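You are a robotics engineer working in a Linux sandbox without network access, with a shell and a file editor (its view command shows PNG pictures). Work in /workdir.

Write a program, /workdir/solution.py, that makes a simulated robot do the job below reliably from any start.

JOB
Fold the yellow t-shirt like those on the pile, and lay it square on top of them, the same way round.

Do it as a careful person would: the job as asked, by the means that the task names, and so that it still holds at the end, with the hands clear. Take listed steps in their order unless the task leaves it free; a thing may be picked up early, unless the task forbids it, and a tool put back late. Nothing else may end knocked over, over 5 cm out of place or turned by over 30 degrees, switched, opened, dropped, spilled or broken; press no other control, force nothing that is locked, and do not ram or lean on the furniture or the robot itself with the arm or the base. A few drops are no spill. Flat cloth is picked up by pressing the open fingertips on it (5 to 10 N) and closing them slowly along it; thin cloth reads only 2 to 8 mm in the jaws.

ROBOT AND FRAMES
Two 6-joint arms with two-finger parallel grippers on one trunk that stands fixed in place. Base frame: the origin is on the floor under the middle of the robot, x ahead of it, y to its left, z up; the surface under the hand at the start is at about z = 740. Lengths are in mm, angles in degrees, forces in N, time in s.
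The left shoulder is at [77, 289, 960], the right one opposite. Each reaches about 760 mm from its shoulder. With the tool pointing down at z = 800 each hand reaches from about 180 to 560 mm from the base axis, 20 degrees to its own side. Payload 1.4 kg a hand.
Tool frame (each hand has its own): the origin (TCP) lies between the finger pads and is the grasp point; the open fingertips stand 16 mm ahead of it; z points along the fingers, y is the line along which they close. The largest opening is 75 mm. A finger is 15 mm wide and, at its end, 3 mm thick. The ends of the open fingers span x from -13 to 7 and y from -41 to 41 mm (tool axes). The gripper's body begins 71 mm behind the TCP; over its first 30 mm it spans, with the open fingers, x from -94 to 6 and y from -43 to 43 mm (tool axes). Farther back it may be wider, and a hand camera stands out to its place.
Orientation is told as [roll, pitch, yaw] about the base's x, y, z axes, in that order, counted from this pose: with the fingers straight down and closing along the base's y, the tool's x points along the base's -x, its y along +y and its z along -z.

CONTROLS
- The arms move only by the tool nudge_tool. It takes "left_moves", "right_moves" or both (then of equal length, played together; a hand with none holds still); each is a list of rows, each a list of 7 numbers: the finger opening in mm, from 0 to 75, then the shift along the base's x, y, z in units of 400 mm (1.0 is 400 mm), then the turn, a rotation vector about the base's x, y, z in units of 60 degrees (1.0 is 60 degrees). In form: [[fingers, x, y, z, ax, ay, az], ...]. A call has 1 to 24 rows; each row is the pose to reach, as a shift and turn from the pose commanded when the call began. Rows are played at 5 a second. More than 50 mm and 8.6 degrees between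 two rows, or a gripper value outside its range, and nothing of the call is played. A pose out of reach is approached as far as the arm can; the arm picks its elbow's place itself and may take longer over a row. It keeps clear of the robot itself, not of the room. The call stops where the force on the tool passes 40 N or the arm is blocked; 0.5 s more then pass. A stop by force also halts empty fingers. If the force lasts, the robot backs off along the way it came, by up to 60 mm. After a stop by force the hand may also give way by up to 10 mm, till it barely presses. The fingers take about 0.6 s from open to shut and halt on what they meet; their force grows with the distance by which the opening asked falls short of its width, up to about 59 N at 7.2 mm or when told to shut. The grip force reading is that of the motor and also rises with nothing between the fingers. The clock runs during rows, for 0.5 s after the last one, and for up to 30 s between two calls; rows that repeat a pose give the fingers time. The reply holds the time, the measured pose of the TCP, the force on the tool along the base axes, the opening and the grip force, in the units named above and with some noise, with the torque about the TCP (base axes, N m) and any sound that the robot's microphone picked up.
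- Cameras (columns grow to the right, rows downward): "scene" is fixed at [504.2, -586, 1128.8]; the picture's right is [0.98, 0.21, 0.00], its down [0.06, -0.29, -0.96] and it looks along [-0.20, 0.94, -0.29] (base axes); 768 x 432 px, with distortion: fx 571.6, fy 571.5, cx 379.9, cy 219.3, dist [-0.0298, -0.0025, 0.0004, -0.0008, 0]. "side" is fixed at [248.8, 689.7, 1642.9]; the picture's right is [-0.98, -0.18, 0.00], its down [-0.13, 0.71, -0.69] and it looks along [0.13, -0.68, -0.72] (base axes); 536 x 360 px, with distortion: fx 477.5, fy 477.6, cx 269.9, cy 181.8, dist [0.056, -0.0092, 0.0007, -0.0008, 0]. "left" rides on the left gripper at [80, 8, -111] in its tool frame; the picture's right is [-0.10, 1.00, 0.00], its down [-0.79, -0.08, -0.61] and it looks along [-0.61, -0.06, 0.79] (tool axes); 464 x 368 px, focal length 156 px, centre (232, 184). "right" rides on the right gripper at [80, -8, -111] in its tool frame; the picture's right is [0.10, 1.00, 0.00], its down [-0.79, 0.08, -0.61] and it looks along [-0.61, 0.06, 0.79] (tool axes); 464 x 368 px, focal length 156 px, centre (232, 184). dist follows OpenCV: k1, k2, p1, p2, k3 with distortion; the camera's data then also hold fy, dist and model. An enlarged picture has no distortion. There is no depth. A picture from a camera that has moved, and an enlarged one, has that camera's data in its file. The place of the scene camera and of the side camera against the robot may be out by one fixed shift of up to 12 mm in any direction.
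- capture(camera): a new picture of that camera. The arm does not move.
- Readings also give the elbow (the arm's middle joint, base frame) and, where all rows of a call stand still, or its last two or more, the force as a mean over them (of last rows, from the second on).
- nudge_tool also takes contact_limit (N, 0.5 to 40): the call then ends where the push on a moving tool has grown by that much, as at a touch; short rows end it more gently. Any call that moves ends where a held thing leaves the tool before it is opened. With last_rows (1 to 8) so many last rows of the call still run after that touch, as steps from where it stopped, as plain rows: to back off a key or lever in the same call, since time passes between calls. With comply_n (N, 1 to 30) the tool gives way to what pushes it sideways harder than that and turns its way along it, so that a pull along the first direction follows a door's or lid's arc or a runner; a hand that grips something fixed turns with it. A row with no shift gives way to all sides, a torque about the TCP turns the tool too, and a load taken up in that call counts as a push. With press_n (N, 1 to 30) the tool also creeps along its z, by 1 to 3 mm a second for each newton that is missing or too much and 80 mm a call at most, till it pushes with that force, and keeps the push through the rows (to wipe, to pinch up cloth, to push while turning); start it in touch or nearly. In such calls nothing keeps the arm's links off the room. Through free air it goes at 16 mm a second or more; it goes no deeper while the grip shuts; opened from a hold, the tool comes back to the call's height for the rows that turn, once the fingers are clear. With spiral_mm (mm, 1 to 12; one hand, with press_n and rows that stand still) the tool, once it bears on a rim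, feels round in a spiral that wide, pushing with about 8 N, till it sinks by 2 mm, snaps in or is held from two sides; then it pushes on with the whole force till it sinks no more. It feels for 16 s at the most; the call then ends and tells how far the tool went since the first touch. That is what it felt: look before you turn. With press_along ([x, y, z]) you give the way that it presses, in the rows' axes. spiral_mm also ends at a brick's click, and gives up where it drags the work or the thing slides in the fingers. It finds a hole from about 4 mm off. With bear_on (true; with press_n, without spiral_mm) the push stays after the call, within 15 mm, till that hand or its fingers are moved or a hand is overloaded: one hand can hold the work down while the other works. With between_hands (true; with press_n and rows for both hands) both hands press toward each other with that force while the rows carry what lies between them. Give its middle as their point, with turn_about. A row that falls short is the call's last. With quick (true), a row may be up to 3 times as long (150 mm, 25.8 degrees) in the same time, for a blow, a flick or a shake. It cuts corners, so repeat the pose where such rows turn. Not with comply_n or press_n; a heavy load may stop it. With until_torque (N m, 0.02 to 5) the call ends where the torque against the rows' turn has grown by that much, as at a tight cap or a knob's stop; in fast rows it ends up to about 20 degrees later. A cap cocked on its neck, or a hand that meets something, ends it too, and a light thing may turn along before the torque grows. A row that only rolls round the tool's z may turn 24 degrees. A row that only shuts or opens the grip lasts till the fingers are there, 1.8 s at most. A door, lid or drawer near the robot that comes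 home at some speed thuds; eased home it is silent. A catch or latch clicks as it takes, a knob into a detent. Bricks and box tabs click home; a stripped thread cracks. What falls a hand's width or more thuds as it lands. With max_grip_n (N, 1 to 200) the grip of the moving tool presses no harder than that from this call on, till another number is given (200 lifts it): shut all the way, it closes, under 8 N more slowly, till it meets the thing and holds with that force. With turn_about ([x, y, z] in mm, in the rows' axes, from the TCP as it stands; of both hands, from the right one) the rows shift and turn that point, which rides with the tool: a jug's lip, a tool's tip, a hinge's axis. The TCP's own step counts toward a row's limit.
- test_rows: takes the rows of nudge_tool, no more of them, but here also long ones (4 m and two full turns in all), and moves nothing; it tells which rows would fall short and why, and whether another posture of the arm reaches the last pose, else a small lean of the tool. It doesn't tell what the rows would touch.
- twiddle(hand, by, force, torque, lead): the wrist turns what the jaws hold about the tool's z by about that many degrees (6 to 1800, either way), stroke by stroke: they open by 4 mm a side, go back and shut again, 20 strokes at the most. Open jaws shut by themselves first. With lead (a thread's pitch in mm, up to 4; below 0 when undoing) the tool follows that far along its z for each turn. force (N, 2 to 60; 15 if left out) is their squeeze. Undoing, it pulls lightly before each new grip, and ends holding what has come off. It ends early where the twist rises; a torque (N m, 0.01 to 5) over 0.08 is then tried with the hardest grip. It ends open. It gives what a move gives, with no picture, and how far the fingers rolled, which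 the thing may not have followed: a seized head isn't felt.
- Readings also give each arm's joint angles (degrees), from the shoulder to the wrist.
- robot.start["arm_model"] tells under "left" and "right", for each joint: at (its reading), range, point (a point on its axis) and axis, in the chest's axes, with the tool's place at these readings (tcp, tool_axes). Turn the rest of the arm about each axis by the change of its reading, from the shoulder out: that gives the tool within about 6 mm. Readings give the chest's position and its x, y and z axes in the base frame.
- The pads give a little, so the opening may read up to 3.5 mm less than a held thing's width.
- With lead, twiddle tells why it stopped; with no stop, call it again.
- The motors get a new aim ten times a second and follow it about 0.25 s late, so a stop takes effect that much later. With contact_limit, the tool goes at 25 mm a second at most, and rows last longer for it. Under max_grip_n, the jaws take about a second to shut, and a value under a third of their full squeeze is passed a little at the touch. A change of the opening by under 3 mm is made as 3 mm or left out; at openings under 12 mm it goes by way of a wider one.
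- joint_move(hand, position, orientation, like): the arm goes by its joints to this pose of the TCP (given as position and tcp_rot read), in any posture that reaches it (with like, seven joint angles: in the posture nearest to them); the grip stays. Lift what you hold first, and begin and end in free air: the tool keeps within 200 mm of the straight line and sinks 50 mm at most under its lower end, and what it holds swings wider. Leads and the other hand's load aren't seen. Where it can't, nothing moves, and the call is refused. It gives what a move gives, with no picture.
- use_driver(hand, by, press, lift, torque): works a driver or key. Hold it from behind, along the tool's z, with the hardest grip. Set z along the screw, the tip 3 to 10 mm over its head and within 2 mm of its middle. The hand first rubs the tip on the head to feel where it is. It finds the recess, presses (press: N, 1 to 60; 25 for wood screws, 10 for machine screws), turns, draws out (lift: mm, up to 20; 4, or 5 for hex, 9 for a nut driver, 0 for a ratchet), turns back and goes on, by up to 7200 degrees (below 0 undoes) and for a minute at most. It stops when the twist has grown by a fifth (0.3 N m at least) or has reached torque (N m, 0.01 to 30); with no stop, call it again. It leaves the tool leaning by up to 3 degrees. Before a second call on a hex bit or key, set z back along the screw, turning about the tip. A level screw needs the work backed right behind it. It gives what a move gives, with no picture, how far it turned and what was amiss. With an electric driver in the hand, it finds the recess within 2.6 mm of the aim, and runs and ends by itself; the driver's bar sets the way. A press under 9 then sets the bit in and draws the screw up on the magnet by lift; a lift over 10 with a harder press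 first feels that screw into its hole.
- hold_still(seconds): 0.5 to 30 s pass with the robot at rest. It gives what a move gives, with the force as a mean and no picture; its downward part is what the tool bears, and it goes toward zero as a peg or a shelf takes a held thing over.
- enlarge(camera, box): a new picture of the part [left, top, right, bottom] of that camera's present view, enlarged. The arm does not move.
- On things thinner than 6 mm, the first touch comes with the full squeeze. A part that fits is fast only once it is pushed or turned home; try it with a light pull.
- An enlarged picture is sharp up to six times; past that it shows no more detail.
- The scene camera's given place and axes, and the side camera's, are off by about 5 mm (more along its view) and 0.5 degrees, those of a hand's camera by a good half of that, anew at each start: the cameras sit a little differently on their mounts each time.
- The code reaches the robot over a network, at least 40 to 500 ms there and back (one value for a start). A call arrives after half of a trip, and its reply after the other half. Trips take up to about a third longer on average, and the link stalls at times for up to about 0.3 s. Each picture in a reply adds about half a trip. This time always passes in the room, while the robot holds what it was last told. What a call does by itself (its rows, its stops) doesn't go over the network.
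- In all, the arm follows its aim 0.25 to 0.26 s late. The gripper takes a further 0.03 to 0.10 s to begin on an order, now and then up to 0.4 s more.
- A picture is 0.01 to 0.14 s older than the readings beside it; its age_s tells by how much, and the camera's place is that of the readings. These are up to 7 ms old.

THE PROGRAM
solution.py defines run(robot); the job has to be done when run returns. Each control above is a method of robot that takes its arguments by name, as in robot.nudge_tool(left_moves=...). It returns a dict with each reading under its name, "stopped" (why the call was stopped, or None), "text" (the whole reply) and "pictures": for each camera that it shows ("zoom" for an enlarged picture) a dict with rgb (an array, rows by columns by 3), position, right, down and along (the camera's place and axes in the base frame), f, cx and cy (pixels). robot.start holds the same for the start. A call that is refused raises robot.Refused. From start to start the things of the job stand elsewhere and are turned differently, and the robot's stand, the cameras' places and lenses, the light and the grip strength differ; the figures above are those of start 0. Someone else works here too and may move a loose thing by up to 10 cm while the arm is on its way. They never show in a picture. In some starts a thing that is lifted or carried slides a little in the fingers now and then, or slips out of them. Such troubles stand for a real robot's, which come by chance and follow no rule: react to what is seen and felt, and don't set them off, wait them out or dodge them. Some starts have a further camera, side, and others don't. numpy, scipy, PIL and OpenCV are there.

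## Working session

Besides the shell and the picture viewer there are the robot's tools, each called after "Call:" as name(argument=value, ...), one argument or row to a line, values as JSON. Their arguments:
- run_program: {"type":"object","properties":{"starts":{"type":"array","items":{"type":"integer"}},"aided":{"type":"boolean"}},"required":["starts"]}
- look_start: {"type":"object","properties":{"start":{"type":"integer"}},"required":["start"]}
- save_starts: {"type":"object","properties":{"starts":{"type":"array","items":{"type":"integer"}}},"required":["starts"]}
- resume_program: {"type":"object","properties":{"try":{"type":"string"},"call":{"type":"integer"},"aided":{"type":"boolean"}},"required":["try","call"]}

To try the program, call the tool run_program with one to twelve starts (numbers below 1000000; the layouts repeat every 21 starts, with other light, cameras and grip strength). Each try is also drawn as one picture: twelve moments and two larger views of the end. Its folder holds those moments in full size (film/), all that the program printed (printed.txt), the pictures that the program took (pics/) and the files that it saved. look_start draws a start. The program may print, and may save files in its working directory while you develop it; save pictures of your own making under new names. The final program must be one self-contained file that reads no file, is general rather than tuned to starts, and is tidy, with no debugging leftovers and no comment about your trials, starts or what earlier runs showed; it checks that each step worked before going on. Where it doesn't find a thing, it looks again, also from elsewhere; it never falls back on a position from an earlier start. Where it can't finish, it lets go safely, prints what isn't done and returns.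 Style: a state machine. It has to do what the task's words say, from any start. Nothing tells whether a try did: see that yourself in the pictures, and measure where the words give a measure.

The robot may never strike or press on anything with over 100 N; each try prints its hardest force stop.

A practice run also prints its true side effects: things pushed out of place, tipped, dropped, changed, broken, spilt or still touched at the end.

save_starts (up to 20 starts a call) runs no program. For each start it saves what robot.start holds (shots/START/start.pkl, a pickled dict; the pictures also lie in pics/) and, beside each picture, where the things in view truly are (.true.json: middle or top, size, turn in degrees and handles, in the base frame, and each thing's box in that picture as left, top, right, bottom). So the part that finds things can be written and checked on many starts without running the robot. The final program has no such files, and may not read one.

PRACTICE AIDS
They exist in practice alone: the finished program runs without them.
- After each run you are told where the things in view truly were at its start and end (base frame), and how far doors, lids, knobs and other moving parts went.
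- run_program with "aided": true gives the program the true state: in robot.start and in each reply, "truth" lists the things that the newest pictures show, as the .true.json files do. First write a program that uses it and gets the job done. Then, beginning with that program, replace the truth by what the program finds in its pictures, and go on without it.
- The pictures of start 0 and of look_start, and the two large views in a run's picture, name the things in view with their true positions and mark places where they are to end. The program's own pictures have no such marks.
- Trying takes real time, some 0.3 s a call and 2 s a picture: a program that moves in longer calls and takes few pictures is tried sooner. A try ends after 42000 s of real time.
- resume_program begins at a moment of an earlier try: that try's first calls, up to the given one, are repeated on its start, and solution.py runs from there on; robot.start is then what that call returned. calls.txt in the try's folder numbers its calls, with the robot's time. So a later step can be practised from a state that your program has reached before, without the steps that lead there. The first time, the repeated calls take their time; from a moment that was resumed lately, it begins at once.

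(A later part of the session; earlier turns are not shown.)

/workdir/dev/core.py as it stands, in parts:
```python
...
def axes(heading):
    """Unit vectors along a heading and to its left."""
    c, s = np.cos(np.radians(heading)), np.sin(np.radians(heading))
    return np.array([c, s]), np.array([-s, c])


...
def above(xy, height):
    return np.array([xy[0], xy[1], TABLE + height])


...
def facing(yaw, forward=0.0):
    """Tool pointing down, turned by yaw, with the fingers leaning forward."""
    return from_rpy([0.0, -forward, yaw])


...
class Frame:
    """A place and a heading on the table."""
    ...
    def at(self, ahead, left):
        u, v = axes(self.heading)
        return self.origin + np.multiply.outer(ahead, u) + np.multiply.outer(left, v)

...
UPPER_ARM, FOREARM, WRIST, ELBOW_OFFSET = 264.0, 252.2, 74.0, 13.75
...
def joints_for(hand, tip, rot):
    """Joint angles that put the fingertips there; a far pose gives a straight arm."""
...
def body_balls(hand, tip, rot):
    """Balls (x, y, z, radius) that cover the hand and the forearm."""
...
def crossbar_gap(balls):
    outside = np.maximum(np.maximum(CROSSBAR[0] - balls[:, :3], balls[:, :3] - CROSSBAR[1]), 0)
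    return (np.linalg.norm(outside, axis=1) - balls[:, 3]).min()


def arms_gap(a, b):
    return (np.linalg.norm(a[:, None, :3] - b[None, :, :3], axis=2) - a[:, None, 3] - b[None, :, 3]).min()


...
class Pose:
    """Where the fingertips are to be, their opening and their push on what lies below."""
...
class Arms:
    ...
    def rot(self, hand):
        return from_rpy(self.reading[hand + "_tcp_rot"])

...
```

```bash
cd /workdir; ls; ls dev; wc -l dev/*.py; cat dev/core.py
```

```text
__pycache__
dev
pics
runs
shots
solution.py
start0
a7.py
a7b.py
a7c.py
core.py
cr.py
dbg.py
e1.py
e2.py
e3.py
e4.py
e5.py
ex.py
fake.py
fin.py
geo.py
kin.py
lib0.py
m_right.png
m_scene.png
m_side.png
mid.py
mk.sh
mont.py
pm.py
rv.py
rw.py
s1.py
s2.py
summ.py
t.png
t2.png
   19 dev/a7.py
   58 dev/a7b.py
    3 dev/a7c.py
  260 dev/core.py
   15 dev/cr.py
   20 dev/dbg.py
   14 dev/e1.py
   67 dev/e2.py
   29 dev/e3.py
   38 dev/e4.py
   59 dev/e5.py
   31 dev/ex.py
   41 dev/fake.py
   14 dev/fin.py
   25 dev/geo.py
   46 dev/kin.py
  103 dev/lib0.py
   85 dev/mid.py
   13 dev/mont.py
   16 dev/pm.py
   11 dev/rv.py
   17 dev/rw.py
   25 dev/s1.py
   20 dev/s2.py
   12 dev/summ.py
 1041 total
from dataclasses import dataclass, replace

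import cv2
import numpy as np
from scipy import ndimage
from scipy.optimize import least_squares
from scipy.spatial.transform import Rotation

HANDS = ("left", "right")
TABLE = 740.0
UP = np.array([0.0, 0.0, 1.0])


# ---------------------------------------------------------------- geometry

def axes(heading):
    """Unit vectors along a heading and to its left."""
    c, s = np.cos(np.radians(heading)), np.sin(np.radians(heading))
    return np.array([c, s]), np.array([-s, c])


def heading_of(d):
    return float(np.degrees(np.arctan2(d[1], d[0])))


def wrap(angle):
    return (angle + 180.0) % 360.0 - 180.0


def above(xy, height):
    return np.array([xy[0], xy[1], TABLE + height])


def from_rpy(rpy):
    return Rotation.from_euler("xyz", rpy, degrees=True).as_matrix() @ np.diag([-1.0, 1.0, -1.0])


def facing(yaw, forward=0.0):
    """Tool pointing down, turned by yaw, with the fingers leaning forward."""
    return from_rpy([0.0, -forward, yaw])


def turned(rot, yaw):
    return Rotation.from_euler("z", yaw, degrees=True).as_matrix() @ rot


def leaned(rot, toward, angle):
    """The tool tilted so that its fingers lean toward a level direction."""
    axis = np.cross(-UP, [toward[0], toward[1], 0.0]) / np.hypot(toward[0], toward[1])
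    return Rotation.from_rotvec(axis * angle, degrees=True).as_matrix() @ rot


def turn_between(a, b):
    return Rotation.from_matrix(b @ a.T).as_rotvec(degrees=True)


def blend(a, b, t):
    return Rotation.from_rotvec(turn_between(a, b) * t, degrees=True).as_matrix() @ a


@dataclass(frozen=True)
class Frame:
    """A place and a heading on the table."""
    origin: np.ndarray
    heading: float

    def at(self, ahead, left):
        u, v = axes(self.heading)
        return self.origin + np.multiply.outer(ahead, u) + np.multiply.outer(left, v)

    def local(self, xy):
        return (np.asarray(xy)[..., :2] - self.origin) @ np.array(axes(self.heading)).T

    def shifted(self, ahead=0.0, left=0.0):
        return Frame(self.at(ahead, left), self.heading)


# -------------------------------------------------------------- kinematics

SHOULDER = {"left": np.array([60.0, 300.0, 960.0]), "right": np.array([60.0, -300.0, 960.0])}
UPPER_ARM, FOREARM, WRIST, ELBOW_OFFSET = 264.0, 252.2, 74.0, 13.75
TIP_AHEAD = 16.0
WRIST_TO_TIP = np.array([44.0, 0.0, 166.3 + TIP_AHEAD])
JOINT_LAG = np.array([0.35, 1.3, 1.05, 1.0, 0.87, 0.9])           # degrees, from friction
JOINT_STIFFNESS = np.array([80.0, 80.0, 60.0, 12.0, 12.0, 12.0])  # N m / rad
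CROSSBAR = np.array([[-80.0, -430.0, 805.0], [162.0, 430.0, 862.0]])
TOOL_BALLS = np.array(
    [[0, 25, -16, 12], [0, -25, -16, 12], [88, 0, -137, 22], [45, 0, -136, 12],
     [-44, 0, -146, 34], [-44, 0, -186, 34], [-25, 22, -66, 20], [-25, -22, -66, 20]]
    + [[x, y, -102, 19] for x in (-78, -44, -10) for y in (-27, 27)], float)


def slope(azimuth, elevation):
    a, e = np.radians([azimuth, elevation])
    return np.array([np.cos(a) * np.cos(e), np.sin(a) * np.cos(e), np.sin(e)])


def joints_for(hand, tip, rot):
    """Joint angles that put the fingertips there; a far pose gives a straight arm."""
    wrist = tip - rot @ WRIST_TO_TIP - SHOULDER[hand]
    azimuth, z = heading_of(wrist), rot[:, 2]
    out = slope(azimuth, 0)
    sway = np.degrees(np.arcsin(np.clip(z @ slope(azimuth + 90, 0), -1, 1)))
    down = heading_of([z @ out, -z[2]])
    r, h = (wrist - WRIST * slope(azimuth, -down)) @ np.array([out, UP]).T - [20.0, 0.0]
    cos_bend = (r * r + h * h - UPPER_ARM ** 2 - FOREARM ** 2) / (2 * UPPER_ARM * FOREARM)
    bend = np.arccos(np.clip(cos_bend, -1, 1))
    shoulder = 90 - heading_of([r, h]) - heading_of([UPPER_ARM + FOREARM * np.cos(bend), FOREARM * np.sin(bend)])
    elbow = np.degrees(bend) + ELBOW_OFFSET
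    front = slope(azimuth, 90 - down)
    roll = heading_of([-rot[:, 0] @ front, -rot[:, 0] @ np.cross(front, z)])
    return np.array([azimuth, shoulder, elbow, down + 90 - shoulder - elbow, sway, roll])


def links(hand, q):
    """Elbow, end of the forearm, wrist, fingertips and the tool's axes at these joint angles."""
    down = q[1] + q[2] + q[3] - 90
    elbow = SHOULDER[hand] + 20 * slope(q[0], 0) + UPPER_ARM * slope(q[0], 90 - q[1])
    fore = elbow + FOREARM * slope(q[0], 90 - q[1] - q[2] + ELBOW_OFFSET)
    wrist = fore + WRIST * slope(q[0], -down)
    sway, roll = np.radians(q[4:])
    front = slope(q[0], 90 - down)
    z = slope(q[0], -down) * np.cos(sway) + slope(q[0] + 90, 0) * np.sin(sway)
    x = -front * np.cos(roll) - np.cross(front, z) * np.sin(roll)
    rot = np.column_stack([x, np.cross(z, x), z])
    return elbow, fore, wrist, wrist + rot @ WRIST_TO_TIP, rot


def joint_room(hand, tip, rot):
    """Degrees left to the nearest joint limit or to a stretched elbow."""
    q = joints_for(hand, tip, rot)
    return min(118 - q[1], q[1] + 88, q[2] - ELBOW_OFFSET - 20, 175 - q[2],
               88 - abs(q[3]), 88 - abs(q[4]), 118 - abs(q[5]))


def body_balls(hand, tip, rot):
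    """Balls (x, y, z, radius) that cover the hand and the forearm."""
    q = joints_for(hand, tip, rot)
    elbow, fore, wrist = links(hand, q)[:3]
    arm = [wrist + 45 * slope(q[0], 180 - q[1] - q[2] - q[3]), (wrist + fore) / 2]
    arm += [elbow + (fore - elbow) * t for t in np.linspace(0, 1, 5)]
    return np.vstack([np.column_stack([tip + TOOL_BALLS[:, :3] @ rot.T, TOOL_BALLS[:, 3]]),
                      np.column_stack([arm, np.full(len(arm), 36.0)])])


def crossbar_gap(balls):
    outside = np.maximum(np.maximum(CROSSBAR[0] - balls[:, :3], balls[:, :3] - CROSSBAR[1]), 0)
    return (np.linalg.norm(outside, axis=1) - balls[:, 3]).min()


def arms_gap(a, b):
    return (np.linalg.norm(a[:, None, :3] - b[None, :, :3], axis=2) - a[:, None, 3] - b[None, :, 3]).min()


def in_reach(hand, tip, rot, room=5.0):
    """The orientation leaned away from the shoulder as little as it takes to reach the place."""
    for angle in range(0, 72, 2):
        tilted = leaned(rot, tip - SHOULDER[hand], angle)
        if joint_room(hand, tip, tilted) >= room:
            return tilted
    return rot


def give_for(hand, q, force):
    """Joint offsets that make the soft arm put this force on the fingertips."""
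    tip = links(hand, q)[3]
    lever = np.array([links(hand, q + step)[3] - tip for step in 0.01 * np.eye(6)]) / np.radians(0.01) / 1000
    return np.degrees(lever @ force / JOINT_STIFFNESS)


# -------------------------------------------------------------------- arms

@dataclass(frozen=True)
class Pose:
    """Where the fingertips are to be, their opening and their push on what lies below."""
    tip: np.ndarray
    rot: np.ndarray
    gap: float
    push: float = 0.0

    def toward(self, other, t):
        return Pose(self.tip + (other.tip - self.tip) * t, blend(self.rot, other.rot, t),
                    self.gap + (other.gap - self.gap) * t, self.push + (other.push - self.push) * t)


class Halted(Exception):
    """A move did not run to its end."""


class Arms:
    """Plays paths of fingertip poses, leading each joint by what friction holds it back."""

    def __init__(self, robot):
        self.robot, self.reading = robot, robot.start
        self.pose, self.sent, self.lead = {}, {}, {}
        for hand in HANDS:
            self.adopt(hand, min(self.opening(hand), 75.0))

    def rot(self, hand):
        return from_rpy(self.reading[hand + "_tcp_rot"])

    def tip(self, hand):
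        return np.array(self.reading[hand + "_position"]) + TIP_AHEAD * self.rot(hand)[:, 2]

    def opening(self, hand):
        return self.reading[hand + "_finger_gap"]

    def adopt(self, hand, gap):
        self.pose[hand] = self.sent[hand] = Pose(self.tip(hand), self.rot(hand), gap)
        self.lead[hand] = np.zeros(6)

    def change(self, hand, shift=(0, 0, 0), **fields):
        return replace(self.pose[hand], **{"tip": self.pose[hand].tip + shift, **fields})

    def move(self, paths, step=40.0, turn=6.5, hold=0):
        """paths: for each hand a pose or a list of poses; the hands pass them together."""
        paths = {h: p if isinstance(p, list) else [p] for h, p in paths.items()}
        rows = []
        for goals in zip(*paths.values()):
            legs = {h: (self.pose[h], goal) for h, goal in zip(paths, goals)}
            count = self.row_count(legs, step, turn)
            for k in range(1, count + 1):
                aims = {h: self.aim(h, a.toward(b, k / count)) for h, (a, b) in legs.items()}
                jumps = {h: ((rows[-1] if rows else self.sent)[h], aims[h]) for h in aims}
                parts = self.row_count(jumps, 49.0, 8.5)
                rows += [{h: a.toward(b, j / parts) for h, (a, b) in jumps.items()} for j in range(1, parts + 1)]
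        rows += rows[-1:] * hold
        for first in range(0, len(rows), 24):
            self.play(rows[first:first + 24])

    @staticmethod
    def row_count(legs, step, turn):
        return int(max(1, *(np.ceil(max(np.linalg.norm(tcp(b) - tcp(a)) / step,
                                        np.linalg.norm(turn_between(a.rot, b.rot)) / turn))
                            for a, b in legs.values())))

    def aim(self, hand, pose):
        """The command that brings the hand to this pose from the one before."""
        q = joints_for(hand, pose.tip, pose.rot)
        moved = q - joints_for(hand, self.pose[hand].tip, self.pose[hand].rot)
        self.lead[hand] = np.clip(self.lead[hand] + moved / 0.25, -1, 1)
        self.pose[hand] = pose
        q = q + self.lead[hand] * JOINT_LAG + give_for(hand, q, -pose.push * UP)
        q[2] = max(q[2], ELBOW_OFFSET + 14)
        return Pose(*links(hand, q)[3:], pose.gap)

    def play(self, rows):
        moves = {h + "_moves": [[float(x) for x in (row[h].gap, *(tcp(row[h]) - tcp(self.sent[h])) / 400,
                                                    *turn_between(self.sent[h].rot, row[h].rot) / 60)]
                                for row in rows] for h in rows[0]}
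        self.reading = self.robot.nudge_tool(**moves)
        self.sent.update(rows[-1])
        if self.reading["stopped"] or "out of reach" in self.reading["text"]:
            for hand in rows[0]:
                self.adopt(hand, rows[-1][hand].gap)
            raise Halted(self.reading["stopped"] or "a pose was out of reach")


def tcp(pose):
    return pose.tip - TIP_AHEAD * pose.rot[:, 2]
```

```bash
cd /workdir; cat dev/dbg.py dev/mid.py dev/ex.py dev/e5.py dev/fake.py dev/mk.sh
```

```text
import time,pickle
np.set_printoptions(precision=1,suppress=True,linewidth=170)
T0=[time.time()]
def note(*a):
    with open('log.txt','a') as f: print(*a,file=f)
def log(A,tag,hands=HANDS):
    t=time.time(); L=A.reading; note(f'--- {tag} t={L["time"]} wall {t-T0[0]:.0f}'); T0[0]=t
    for h in hands: note(f"   {h[0]} tip={A.tip(h)} err={A.tip(h)-A.pose[h].tip} F={L.get(h+'_mean force',L[h+'_ft_force'])} gap={A.opening(h)} gf={L[h+'_grip_force']}")
def truth(A,tag=None,name='yellow t-shirt'):
    ts=[t for t in A.reading.get('truth',[]) if t['name']==name]
    if ts and tag: note(tag,{k:v for k,v in ts[-1].items() if k not in('name','corners','box')})
    return ts[-1] if ts else None
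def snap(A,*cams):
    for c in cams:
        if c in A.robot.start['pictures'] or c!='side':
            try: r=A.robot.capture(camera=c)
            except A.robot.Refused: continue
            if 'truth' in r: A.reading=dict(A.reading,truth=r['truth'])
KEYS=[310.6,267.6,353.3,353.8,291.6,305.4,281.7,300.6,281.4,358.3,268.5,330.0,358.6,267.2,314.2,269.9,333.3,308.1,310.8,257.3,262.4]
def layout(robot): return int(np.argmin(np.abs(np.array(KEYS)-robot.start['left_position'][0])))


# ------------------------------------------------------------------- shirt
HALF_OUTLINE = np.array([[0, 166], [259, 166], [245, 203], [334, 259], [404, 143], [436, 66], [446, 54]], float)
OUTLINE = np.vstack([HALF_OUTLINE, [[431, 0]], HALF_OUTLINE[::-1] * [1, -1]]) - [223, 0]
PILE_HALF = np.array([114.5, 94.5])
WORK = Frame(np.array([450.0, 115.0]), -60.0)


def box_distance(frame, half, points):
    return np.linalg.norm(np.maximum(np.abs(frame.local(points)) - half, 0), axis=-1)


def clear(poses, room=2.0, gap=20.0):
    balls = {h: body_balls(h, p.tip, p.rot) for h, p in poses.items()}
    return (all(joint_room(h, p.tip, p.rot) >= room and crossbar_gap(balls[h]) > 12 for h, p in poses.items())
            and (len(poses) < 2 or arms_gap(*balls.values()) > gap))


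def reaching(hand, tip, rot, gap, push=0.0):
    return Pose(tip, in_reach(hand, tip, rot), gap, push)


def slide_frames(shirt, goal, pile):
    best = None
    for bulge in (0, 30, 60, 90, 120):
        frames = [Frame(shirt.origin + (goal.origin - shirt.origin) * min(1, 1.5 * s) + [0, bulge * np.sin(np.pi * s)],
                        shirt.heading + wrap(goal.heading - shirt.heading) * s ** 1.4) for s in np.linspace(0, 1, 13)]
        room = min(box_distance(pile, PILE_HALF, f.at(*OUTLINE.T)).min() for f in frames[1:-1])
        if best is None or room > best[0] + 3:
            best = room, frames
        if room > 25:
            break
    return best[1]


def slide_paths(frames, gap, push):
    spots = {"left": [(a, 125) for a in (-150, -110, -70, -30, 10)],
             "right": [(a, -135) for a in (110, 70, 30, -10, -50, -100)]}
    paths = {}
    for hand, yaw in (("left", -45), ("right", 0)):
        for spot in spots[hand]:
            path = [reaching(hand, above(f.at(*spot), 2), facing(yaw + f.heading - frames[-1].heading), gap, push) for f in frames]
            if all(clear({hand: p}) and p.rot[2, 2] < -np.cos(np.radians(34)) for p in path):
                paths[hand] = path
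                break
    return paths


def raised(hand, pose, height, gap=None):
    return reaching(hand, pose.tip + height * UP, pose.rot, pose.gap if gap is None else gap)


def travel(A, goals, height=150):
    """Up, across and down to the goals."""
    paths = {}
    for h, goal in goals.items():
        start = A.pose[h]
        top = max(TABLE + height, min(start.tip[2], goal.tip[2]))
        a, b = (replace(p, tip=np.r_[p.tip[:2], max(top, p.tip[2])]) for p in (start, goal))
        paths[h] = [reaching(h, p.tip, p.rot, p.gap) for p in (a.toward(b, t) for t in np.linspace(0, 1, 5))] + [goal]
    A.move(paths, step=45, turn=7.5)


def press(A, goals, push):
    """Sets the fingertips on the cloth at the goals and leans on them."""
    travel(A, {h: raised(h, p, 45) for h, p in goals.items()}, 90)
    A.move({h: replace(p, tip=p.tip + 16 * UP, push=0) for h, p in goals.items()}, step=20, hold=1)
    miss = {h: (A.pose[h].tip - A.tip(h)) * [0.8, 0.8, 0] for h in goals}
    A.move({h: [replace(p, tip=p.tip + miss[h] + dz * UP, push=f) for dz, f in ((8, 0), (0, 0), (0, push / 2), (0, push))]
            for h, p in goals.items()}, hold=1)


def pinch(A, goals, push):
    press(A, goals, push)
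    log(A, 'pressed', goals)
    A.move({h: A.change(h, gap=0) for h in goals})
    A.move({h: A.change(h) for h in goals}, hold=1)
    log(A, 'closed', goals)


def let_go(A, hands, gap):
    A.move({h: A.change(h, gap=gap) for h in hands})
    A.move({h: [A.change(h, -25 * A.pose[h].rot[:, 2] + 5 * UP, push=0),
                reaching(h, A.pose[h].tip - 25 * A.pose[h].rot[:, 2] + 45 * UP, A.pose[h].rot, gap)] for h in hands}, step=25)
def shirt_frame(t):
    c=np.array(t['own_corners'])[:,:2]; o=(c[0]+c[1])/2; al=heading_of(np.array(t['neck'][:2])-o); return Frame(o+223*axes(al)[0],al)
def pile_frame(robot):
    p=[t for t in robot.start['truth'] if t['name'].startswith('folded')]
    if not p: return Frame(np.array([450.,-400]),0)
    p=max(p,key=lambda t:t['centre'][2]); return Frame(np.array(p['centre'][:2]),(p['yaw']+180)%180-90)
def survey(A,tag,F=WORK):
    travel(A,{'left':reaching('left',above(F.at(-40,-40),270),facing(F.heading+90),75),'right':reaching('right',above([360,-170],250),facing(40),75)})
    snap(A,'left','right'); log(A,tag); return truth(A,tag)
def slide(A,shirt,pile,gap,push):
    paths=slide_paths(slide_frames(shirt,WORK,pile),gap,push); note('slide',{h:shirt.local(p[0].tip) for h,p in paths.items()})
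    press(A,{h:p[0] for h,p in paths.items()},push); log(A,'slide pressed')
    A.move({h:p[1:] for h,p in paths.items()},step=25); log(A,'slid')
    A.move({h:[A.change(h,push=0),raised(h,A.pose[h],50)] for h in HANDS},step=25)
def zigzag(A,S,V,shots=True):
    spots={'left':S.at(-205,-97),'right':S.at(181,-97)}
    pinch(A,{h:Pose(above(spots[h],2),facing(S.heading),V['gap']) for h in HANDS},V.get('push',6))
    half=np.linalg.norm(A.tip('left')-A.tip('right'))/2+V.get('taut',6)
    v=axes(WORK.heading)[1]
    def line(path,step):
        A.move({h:[reaching(h,above(WORK.at(s*half-12,t),z),leaned(facing(WORK.heading),v,ln),0) for t,z,ln in path] for h,s in (('left',-1),('right',1))},step=step)
    A.move({h:A.change(h,push=0) for h in HANDS})
    hr,e=V['hr'],V['e']; top=hr-100+e; 
    line([(-85,40,0),(-60,130,5),(-50,230,12),(top-(365-hr)-20,365,25)],30); log(A,'up')
    if shots: snap(A,'scene','side')
    line([(top-(365-hr)/2-10,(365+hr)/2,25),(top,hr,22)],22); log(A,'out')
    if shots: snap(A,'scene','side')
    line([(hr-100,hr-8,18),(10,100,12)],18); log(A,'back')
    if shots: snap(A,'scene','side')
    line([(-65,28,5),(-100,6,0)],15); log(A,'down')
    let_go(A,HANDS,20)
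VAR={5:('A',75,'fold',10),7:('A',75,'fold',50),12:('B',80,'fold',10),11:('A',75,'fold',50),17:('B',80,'fold',50),
     0:('A',75,'pleat',0),1:('B',80,'pleat',0),3:('A',75,'corner',45),4:('B',80,'corner',10),
     8:('A',75,'side',45),9:('A',82,'sidelow',45),14:('B',80,'sidelow',10)}
LAID=Frame(np.array([365.,75]),-20)
def halve(A,M,kind,b):
    if kind=='A': R={'left':facing(M.heading+100,-4),'right':facing(M.heading+88,38)}
    else: R={h:facing(M.heading) for h in HANDS}; R['right']=leaned(R['right'],axes(M.heading)[1],8)
    side={'left':1,'right':-1}
    pinch(A,{h:Pose(above(M.at(0,side[h]*b),4),R[h],44) for h in HANDS},7); snap(A,'left','right')
    w=np.linalg.norm(A.tip('left')-A.tip('right'))/2+(4 if kind=='A' else 8)
    def way(path,step):
        A.move({h:[reaching(h,above(f.at(0,side[h]*w),z),leaned(turned(R[h],f.heading-M.heading),axes(f.heading)[0],ln),0) for f,z,ln in path] for h in HANDS},step=step)
    A.move({h:A.change(h,push=0) for h in HANDS})
    top=LAID.shifted(235)
    way([(M,40,0),(M,130,5),(M,240,20)],25); log(A,'half up'); snap(A,'scene','side')
    way([(Frame(M.origin+(top.origin-M.origin)*s,M.heading+(top.heading-M.heading)*s),245,20+15*s) for s in (.33,.66,1)],20); log(A,'half top'); snap(A,'scene','side')
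    way([(LAID.shifted(200),205,30),(LAID.shifted(110),110,25)],18); snap(A,'scene','side')
    way([(LAID.shifted(30),35,20),(LAID,14,20 if kind=='A' else 12)],15); log(A,'half down')
    let_go(A,HANDS,26)
def carry(A,B,P,kind,ln):
    spot,turn,hang={'fold':((0,0),0,229),'pleat':((18,0),0,211),'corner':((3,-92),47,290),'side':((114,-95),90,189),'sidelow':((114,-95),90,189)}[kind]
    g=Frame(B.at(*spot),B.heading+turn); q=Frame(P.at(spot[0]-114.5,spot[1]),P.heading+turn); d=axes(g.heading)[0]
    def rot(f,ln):
        if kind=='pleat': return facing(f.heading,ln)
        return leaned(facing(f.heading+(90 if kind=='fold' else -90)),axes(f.heading)[0],ln)
    h='right'
    if ln<30:
        pinch(A,{h:Pose(above(g.at(0 if kind=='pleat' else 10,0),6),rot(g,ln),56)},7)
    else:
        R=rot(g,ln); s,c=np.sin(np.radians(ln)),np.cos(np.radians(ln))
        at=lambda ahead,gap,push:Pose(above(g.at(ahead+gap/2*c,0),2+gap/2*s),R,gap,push)
        press(A,{h:at(-18,50,0)},3); log(A,'scoop set',[h]); snap(A,'right')
        A.move({h:at(14,50,3)},step=10); snap(A,'right')
        A.move({h:[at(14,30,3),at(14,15,3),replace(at(14,10,3),gap=0)]}); A.move({h:A.change(h)},hold=1); log(A,'scooped',[h])
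    snap(A,'right')
    def way(path,step): A.move({h:[reaching(h,above(f.origin,z),rot(f,l),0) for f,z,l in path]},step=step)
    mix=lambda a,b,s:Frame(a.origin+(b.origin-a.origin)*s,a.heading+(b.heading-a.heading)*s)
    if kind=='sidelow':
        e=q.shifted(200)
        way([(g,40,ln),(g.shifted(-10),120,40)]+[(mix(g.shifted(-10),e,s),125,40) for s in (.33,.66,1)],20); log(A,'c near',[h]); snap(A,'scene','side','left')
        way([(q.shifted(120),115,45)],18); snap(A,'scene','side','left')
    else:
        up=hang+70; a=g.shifted(50); e=q.shifted(hang-5)
        way([(g.shifted(15),40,min(ln,30)),(a,up,20)],25); log(A,'c up',[h]); snap(A,'scene','side','left')
        way([(mix(a,e,s),up,20) for s in (.25,.5,.75,1)],25); log(A,'c over',[h]); snap(A,'scene','side','left')
        way([(q.shifted(hang-20),42+hang-10,25),(q.shifted(hang/2),42+hang/2,35)],18); snap(A,'scene','side','left')
    way([(q.shifted(45),42+45,45),(q.shifted(12),42+16,50)],15); log(A,'c down',[h]); snap(A,'scene','side','left','right')
    let_go(A,[h],34)
def run(robot):
    A=Arms(robot); k=layout(robot); V=VAR[k]; note(k,V); print(k,V); P=pile_frame(robot)
    slide(A,shirt_frame(truth(A,'start')),P,4,5)
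    S=shirt_frame(survey(A,'after slide'))
    zigzag(A,S,dict(hr=208,e=25,gap=36,push=7),False)
    t=survey(A,'after zigzag'); nk=WORK.local(t['neck']); hem=WORK.local(t['own_corners'][1])
    halve(A,WORK.shifted((nk[0]+hem[0])/2,nk[1]),V[0],V[1])
    t=survey(A,'after half',Frame(LAID.at(150,-10),-60)); snap(A,'scene','side')
    A.move({'left':reaching('left',above([370,340],200),facing(-55,15),75)})
    carry(A,LAID.shifted(-8),P,V[2],V[3])
    travel(A,{'right':reaching('right',above(P.at(0,0),270),facing(P.heading),75)}); snap(A,'scene','side','right'); log(A,'end')
"""dry run of solution.py: kinematic fake robot that checks row limits, reach and clearance"""
import sys,pickle,json,glob,os,numpy as np
G={'__name__':'builtins'}; exec(open('/workdir/solution.py').read(),G); os.chdir('/tmp')
Rot=G['Rotation']; H=('left','right')
SEEN=set()
class Fake:
    class Refused(Exception): pass
    def __init__(s,i):
        s.start=pickle.load(open(f'/workdir/shots/{i}/start.pkl','rb')); s.i=i
        th={}
        for f in glob.glob(f'/workdir/shots/{i}/pics/*.true.json'):
            for t in json.load(open(f))['things']: th[(t['name'],tuple(t['centre']))]=t
        s.start['truth']=list(th.values()); s.st=dict(s.start); s.n=0; s.caps=0; s.worst=np.full(4,999.)
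        s.p={h:np.array(s.st[h+'_position']) for h in H}; s.R={h:G['from_rpy'](s.st[h+'_tcp_rot']) for h in H}
    def nudge_tool(s,left_moves=None,right_moves=None,**kw):
        s.n+=1; M={h:m for h,m in (('left',left_moves),('right',right_moves)) if m}
        p0=dict(s.p); R0=dict(s.R); worst=np.full(4,999.)
        for k in range(len(next(iter(M.values())))):
            for h,m in M.items():
                r=m[k]; p=p0[h]+400*np.array(r[1:4]); R=Rot.from_rotvec(60*np.array(r[4:]),degrees=True).as_matrix()@R0[h]
                assert np.linalg.norm(p-s.p[h])<=50 and np.degrees(Rot.from_matrix(R@s.R[h].T).magnitude())<=8.6 and 0<=r[0]<=75
                s.p[h]=p; s.R[h]=R; s.st[h+'_finger_gap']=max(r[0],4)
            T={h:s.p[h]+16*s.R[h][:,2] for h in H}; B={h:G['body_balls'](h,T[h],s.R[h]) for h in H}
            worst=np.minimum(worst,[G['joint_room'](h,T[h],s.R[h]) for h in H]+[min(G['crossbar_gap'](B[h]) for h in B),G['arms_gap'](B['left'],B['right'])])
            s.st['time']+=.2
        s.st['time']+=.75; s.worst=np.minimum(s.worst,worst)
        if min(worst[:2])<-4 or worst[2]<5 or worst[3]<20:
            import traceback; k=' '.join(f.name+':'+str(f.lineno) for f in traceback.extract_stack()[2:-3][:2])
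            if k not in SEEN: SEEN.add(k); print('!!!',s.i,worst.round(),*[s.p[h].round() for h in H],k)
        for h in s.p:
            s.st[h+'_position']=list(s.p[h]); s.st[h+'_tcp_rot']=list(np.round(Rot.from_matrix(s.R[h]@np.diag([-1,1,-1.])).as_euler('xyz',degrees=True),1))
        return dict(s.st)
    def capture(s,camera):
        s.st['time']+=.25; W=G['WORK']; P=lambda a,b:list(W.at(a-223,b))+[742]
        s.st['truth']=[dict(name='yellow t-shirt',centre=P(223,0),own_corners=[P(0,166),P(0,-166),P(346,-252),P(346,252)],neck=P(434.6,0))]+[t for t in s.start['truth'] if t['name']!='yellow t-shirt']
        return dict(s.st)
    def enlarge(s,**k): return dict(s.st)
    def hold_still(s,**k): return dict(s.st)
if __name__=='__main__':
    for i in sys.argv[1:]:
        G['print']=lambda *a,**k:(print(*a,**k) if k else 0); f=Fake(int(i)); G['run'](f); print(i,round(f.st['time']),f.worst.round(),end='; ')
#!/bin/sh
cat "$@" > /workdir/solution.py; python3 -m py_compile /workdir/solution.py; date
```

View /workdir/start0/pics/000_scene.png

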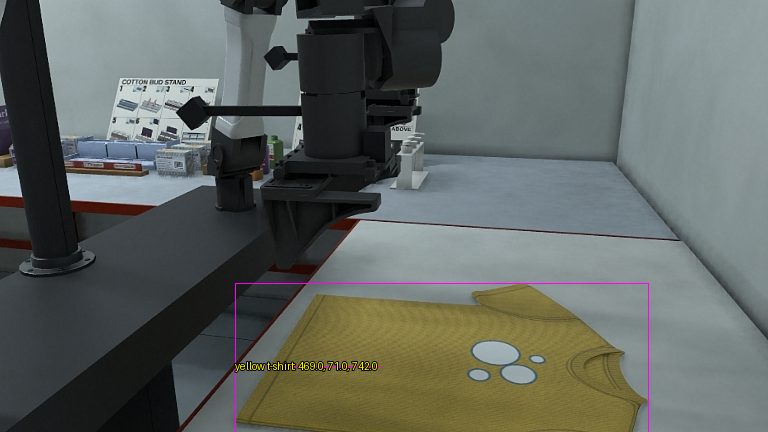

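View /workdir/start0/pics/000_side.png

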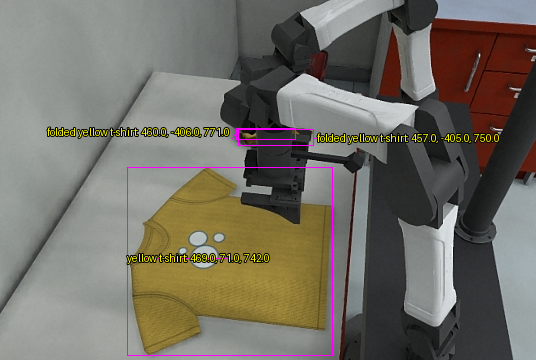

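```bash
cd /workdir; python3 - <<'E'
import re
s=open('dev/core.py').read()
s=s.replace("""    bend = np.arccos(np.clip(cos_bend, -1, 1))
""","""    bend = np.arccos(np.clip(cos_bend, -1, 1)) - 2 * max(cos_bend - 1, 0)
""").replace("a far pose gives a straight arm.","a pose too far off overstretches the elbow.")
s=s.replace('''def joint_room(hand, tip, rot):
    """Degrees left to the nearest joint limit or to a stretched elbow."""
    q = joints_for(hand, tip, rot)
    return min(118 - q[1], q[1] + 88, q[2] - ELBOW_OFFSET - 20, 175 - q[2],
               88 - abs(q[3]), 88 - abs(q[4]), 118 - abs(q[5]))
''','''def joint_margins(hand, tip, rot):
    """Degrees left to each joint limit and to a stretched elbow."""
    q = joints_for(hand, tip, rot)
    return np.array([118 - q[1], q[1] + 88, q[2] - ELBOW_OFFSET - 20, 175 - q[2],
                     88 - abs(q[3]), 88 - abs(q[4]), 118 - abs(q[5])])


def joint_room(hand, tip, rot):
    return joint_margins(hand, tip, rot).min()
''')
open('dev/core.py','w').write(s)
E
cat > dev/s3.py <<'E'
import sys,time
exec(open('/workdir/dev/core.py').read())
np.set_printoptions(precision=0,suppress=True,linewidth=170)
def settle(poses,ease=(1,1,1),start=None):
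    hands=list(poses)
    def bent(x): return {h:replace(poses[h],rot=poses[h].rot@Rotation.from_rotvec(x[3*i:3*i+3],degrees=True).as_matrix()) for i,h in enumerate(hands)}
    def short(x):
        P=bent(x); B={h:body_balls(h,p.tip,p.rot) for h,p in P.items()}
        s=[np.r_[5-joint_margins(h,p.tip,p.rot),(15-crossbar_gap(B[h]))/3] for h,p in P.items()]
        if len(B)>1: s.append([(32-arms_gap(*B.values()))/3])
        return np.maximum(np.concatenate(s),0)
    x=np.zeros(3*len(hands)) if start is None else start
    w=np.tile(1/np.array(ease,float),len(hands))
    if short(x*0).max()==0: return poses,x*0,0
    r=least_squares(lambda x:np.r_[x*w,12*short(x)],x+1e-3,x_scale=10,diff_step=None,max_nfev=25,ftol=1e-3)
    return bent(r.x),r.x,short(r.x).max()
PATH=[(-44,365),(44,286),(133,208),(10,100),(-100,6)]
def test(x,y,h,kind,side=1):
    P=Frame(np.array([x,y],float),h); u,v=axes(h); out=[]; st=None
    for t,z in PATH[::-1]:
        if kind=='along': R={'left':facing(h,15),'right':facing(h,-15)}; ease=(2,1,1)
        elif kind=='perpA': R={'left':facing(h-90),'right':facing(h+90)}; ease=(1,2,1)
        elif kind=='perpB': R={'left':facing(h+90),'right':facing(h+90)}; ease=(1,2,1)
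        ps={'left':Pose(above(P.at(-102,t*side),z+42),R['left'],0),'right':Pose(above(P.at(75,t*side),z+42),R['right'],0)}
        _,st,s=settle(ps,ease,st); out.append(np.r_[st,s])
    return np.array(out)
if __name__=='__main__':
    kind=sys.argv[1]; side=int(sys.argv[2])
    for h in (-60,-45,-30,-15,0):
        print(kind,side,'heading',h)
        for y in (0,-80,-160,-240):
            row=[]
            for x in (350,410,470,530):
                o=test(x,y,h,kind,side); e=np.tile((2,1,1) if kind=='along' else (1,2,1),2)
                row.append('%3.0f/%3.0f%s'%(np.abs(o[0,:6]/e).max(),np.abs(o[:,:6]/e).max(),'!' if o[:,6].max()>1.5 else ' '))
            print('  y',y,*row)
E
time (python3 dev/s3.py along 1 > /tmp/a1 & python3 dev/s3.py perpA 1 > /tmp/a2; wait); paste /tmp/a1 /tmp/a2
```

```text
along 1 heading -60	perpA 1 heading -60
  y 0   1/  1!   0/  0!   0/  0!   0/  0!	  y 0   0/  0!   0/  0!   0/  0!   0/  0!
  y -80   1/  1!   0/  0!   0/  0!   0/  0!	  y -80   0/  0!   0/  0!   0/ 31!   0/  0!
  y -160   1/  1!   0/  0!   0/ 28    0/  0!	  y -160   0/  0!   0/  0!   0/  0!   0/ 39!
  y -240   1/  1!   1/ 39    0/ 43!   0/ 42!	  y -240   0/ 30!   0/ 43!   0/  0!   0/  0!
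along 1 heading -45	perpA 1 heading -45
  y 0   3/  3!   0/  0!   0/  0!   0/  0!	  y 0   0/  0!   0/ 29!   0/ 27!   1/ 33 
  y -80   3/  3!   0/ 22    0/  0!   1/ 35 	  y -80   0/  0!   0/  0!   0/  0!   0/ 35!
  y -160   3/  3!   0/ 30    0/  0!   0/ 41!	  y -160   0/  0!   0/  0!   0/  0!   0/ 38!
  y -240   0/  0!   0/ 29!   0/  0!   0/  0!	  y -240   0/ 40!   0/  0!   0/  0!   0/  0!
along 1 heading -30	perpA 1 heading -30
  y 0   1/ 18    0/ 22    0/  0!   0/  0!	  y 0   0/ 18!   0/  0!   0/ 28    0/  0!
  y -80   1/ 20    0/ 22    0/ 30    0/  0!	  y -80   0/  0!   0/ 20    1/ 32    0/  0!
  y -160   1/  1!   1/ 25    0/ 29!   0/  0!	  y -160   0/ 23!   0/ 35!   0/  0!   0/ 34!
  y -240   0/ 26!   0/  0!   0/  0!   0/  0!	  y -240   0/  0!   0/  0!   0/  0!   0/ 53!
along 1 heading -15	perpA 1 heading -15
  y 0   1/ 24    1/ 30    0/  0!   0/  0!	  y 0   0/ 20    0/ 24!   0/ 31!   0/  0!
  y -80   1/ 21    0/ 27    0/  0!   0/  0!	  y -80   0/ 20    0/ 23!   0/ 27!   0/  0!
  y -160   0/ 26!   0/  0!   0/ 58!   0/  0!	  y -160   0/ 25!   0/  0!   0/  0!   0/ 36!
  y -240   0/ 30!   0/  0!   0/  0!   0/  0!	  y -240   0/  0!   0/  0!   0/ 49!   0/  0!
along 1 heading 0	perpA 1 heading 0
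  y 0   1/ 28    0/  0!   0/  0!   0/  0!	  y 0   0/ 21!   0/ 43!   0/  0!   0/  0!
  y -80   1/ 28    0/ 33!   0/  0!   0/ 64!	  y -80   0/  0!   0/  0!   0/  0!   0/  0!
  y -160   0/ 37!   0/ 36!   0/ 57!   0/  0!	  y -160   0/  0!   0/  0!   0/  0!   0/  0!
  y -240   0/  0!   0/  0!   0/  0!   0/ 43!	  y -240   0/  0!   0/  0!   0/  0!   0/ 46!
real	0m12.335s
user	0m22.045s
sys	0m0.143s
```

```bash
cd /workdir; python3 - <<'E'
s=open('dev/s3.py').read()
a=s.index("    r=least_squares"); b=s.index("PATH=")
s=s[:a]+'''    x=descend(lambda x:np.r_[x*w,12*short(x)],x)
    return bent(x),x,short(x).max()
def descend(f,x,probe=0.3,rounds=14):
    r=f(x)
    for _ in range(rounds):
        J=np.array([f(x+d)-r for d in probe*np.eye(len(x))]).T/probe
        step=np.linalg.lstsq(J,-r,rcond=None)[0]; step*=min(1,15/max(np.abs(step).max(),1e-9))
        for k in (1,.5,.25,.1):
            r2=f(x+k*step)
            if r2@r2<r@r: break
        else: break
        done=r@r-r2@r2<0.004*(r@r); x,r=x+k*step,r2
        if done: break
    return x
'''+s[b:]
open('dev/s3.py','w').write(s)
E
time (python3 dev/s3.py along 1 > /tmp/a1 & python3 dev/s3.py perpA 1 > /tmp/a2; wait); paste /tmp/a1 /tmp/a2;  (python3 dev/s3.py along -1 > /tmp/a1 & python3 dev/s3.py perpA -1 > /tmp/a2; wait); paste /tmp/a1 /tmp/a2
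```

```text
along 1 heading -60	perpA 1 heading -60
  y 0   1/ 22    0/ 83!   0/ 50!   0/ 60!	  y 0   7/ 29!   0/ 78!   0/100!   0/ 93!
  y -80   1/ 15!   0/ 33    0/ 83!   0/ 75!	  y -80   7/ 29    0/ 26!   0/ 88!   0/ 45!
  y -160   1/ 25    0/ 42!   0/ 72!   0/131!	  y -160   7/ 33!   0/ 29    0/ 98!  15/ 89!
  y -240   1/ 81!   1/111!   7/ 93!  13/ 92!	  y -240   8/ 36   34/ 42!  23/ 79!  28/ 90!
along 1 heading -45	perpA 1 heading -45
  y 0   3/ 14!   0/ 85!   0/ 30    2/ 92!	  y 0  10/ 93!   0/ 68!   0/ 98!   1/105!
  y -80   3/ 23    0/ 42!   0/ 80!   1/ 89!	  y -80  10/ 58!   0/ 99!   0/ 45!   0/ 75!
  y -160   3/ 45!   0/ 45!   0/ 87!   5/ 89!	  y -160  10/ 23    0/ 34   30/ 80!  18/ 41!
  y -240   6/ 83!   5/ 50!  16/ 96!  66/ 66!	  y -240  24/ 44!  45/ 45!  45/ 80!  27/ 77!
along 1 heading -30	perpA 1 heading -30
  y 0   1/ 28!   0/ 31    2/ 47!  16/ 54!	  y 0   8/ 96!   0/ 67!   0/ 48!   4/ 38 
  y -80   1/ 28    0/ 85!   1/ 55!   9/ 61!	  y -80   8/ 60!   0/ 45    2/ 52!  25/ 47!
  y -160   1/ 24    1/ 77!   4/ 86!  76/ 90!	  y -160  45/ 45!  10/ 47!  38/ 72!  37/ 49!
  y -240  40/ 42!  52/ 80!  76/ 84!  79/102!	  y -240  65/ 65   49/ 49   49/ 49   53/ 73!
along 1 heading -15	perpA 1 heading -15
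  y 0   1/114!   2/ 33!  10/ 60!  74/ 74!	  y 0   0/ 70!   2/ 64!   4/ 40!  42/ 71!
  y -80   1/ 29!   0/ 63   34/ 61!  94/ 94 	  y -80   1/ 21   30/ 47!  42/ 42!  48/ 48!
  y -160   4/ 60   62/ 75!  54/109!  83/113!	  y -160  43/ 58   78/ 78!  75/ 75!  52/ 60!
  y -240 107/107!  53/ 65!  52/ 80!  48/ 75!	  y -240  67/ 67!  79/ 79!  85/157!  76/115!
along 1 heading 0	perpA 1 heading 0
  y 0   1/ 43!  30/ 52!  84/ 93!  11/116!	  y 0   5/ 28!   8/ 47!  36/ 42!  41/ 47!
  y -80   1/ 35   18/ 44!  27/ 64!  58/ 72!	  y -80  65/ 65!  56/ 56!  60/120!  82/ 82!
  y -160  15/ 61!  11/ 81   54/ 80!  44/107!	  y -160  65/ 65!  81/ 81!  69/ 69!  65/ 72!
  y -240  47/ 77!  39/ 51!  56/114!  63/ 66!	  y -240  30/ 90!  91/ 91!  33/ 84!  91/ 91!
along -1 heading -60	perpA -1 heading -60
  y 0   0/ 17!  21/ 24!  11/ 75!  25/ 73!	  y 0   3/ 20    9/ 24  103/103!  34/108!
  y -80   0/ 16    2/ 30!   9/ 31!  15/ 75!	  y -80   0/ 24   70/ 70!  89/ 89!  85/ 96!
  y -160   0/ 27    1/ 45!  26/ 68!  44/ 71!	  y -160   0/ 33    2/ 21!  13/ 40!  71/ 71!
  y -240   0/ 82!   3/ 72!  93/ 99!  84/ 84!	  y -240   0/ 40!  11/ 45!  11/ 43!  88/ 88!
along -1 heading -45	perpA -1 heading -45
  y 0   3/ 16!  19/ 37!  16/ 75!  22/ 92!	  y 0  70/ 70!  70/ 77! 108/108! 106/106!
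  y -80   0/ 24!   6/ 21!  23/ 35!  26/ 82!	  y -80   0/ 29   60/ 60!  64/ 64!  92/ 92!
  y -160   0/ 23    5/ 43!  55/ 82!  23/ 80!	  y -160   0/ 29!  30/ 34!  35/ 42!  92/ 92!
  y -240   0/ 77    4/ 67!  56/ 97!  99/ 99!	  y -240   0/ 41!  22/ 48!  44/ 48!  68/ 68!
along -1 heading -30	perpA -1 heading -30
  y 0  42/ 42   34/ 49! 112/112!  12/ 72!	  y 0  52/ 56!  60/ 71!  86/ 86!   8/ 79!
  y -80   3/ 21   40/ 40!  42/ 52!  41/ 72!	  y -80   1/ 23   48/ 48!  30/ 37!  92/ 92!
  y -160   0/ 70!   7/ 43!  66/ 66  116/116!	  y -160   0/ 24   45/ 68!  44/ 55!  78/ 78!
  y -240   0/ 53!  30/ 74!  69/134!  69/125!	  y -240   0/ 60!   3/ 48!  38/ 68!  43/ 51!
along -1 heading -15	perpA -1 heading -15
  y 0  26/ 27!  38/ 57!  55/ 88!  69/ 69!	  y 0  44/ 44!  58/ 58!  64/ 64!  60/ 60!
  y -80   5/ 26!  60/ 60!  47/ 74!  73/ 90!	  y -80   1/ 25!  43/ 79!  54/ 54!  62/ 67!
  y -160   1/ 75!   9/ 41!  21/ 70!  34/100!	  y -160   1/ 76!   4/ 53!  39/ 98!  71/ 71!
  y -240   1/ 65!   6/ 67!  10/ 78!  82/ 82!	  y -240   2/ 82!   8/ 93!  34/ 89!  24/ 66!
along -1 heading 0	perpA -1 heading 0
  y 0  65/ 65! 100/100!  47/ 53!  52/ 97!	  y 0  43/ 43!  22/ 47!  64/ 64!  61/ 87!
  y -80   8/ 41!  42/ 53!  78/ 88!  31/ 94!	  y -80   3/ 61!  11/ 64!  45/ 69!  53/ 53!
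  y -160   2/ 44!  11/ 66!  38/131!  92/ 92!	  y -160   4/ 67!   7/ 58!  27/ 91!  42/ 42!
  y -240   1/ 45!   6/ 64!  74/ 74!  64/101!	  y -240   4/ 83!  46/ 98!  49/ 49!  75/ 98!
real	0m20.128s
user	0m38.034s
sys	0m0.081s
```

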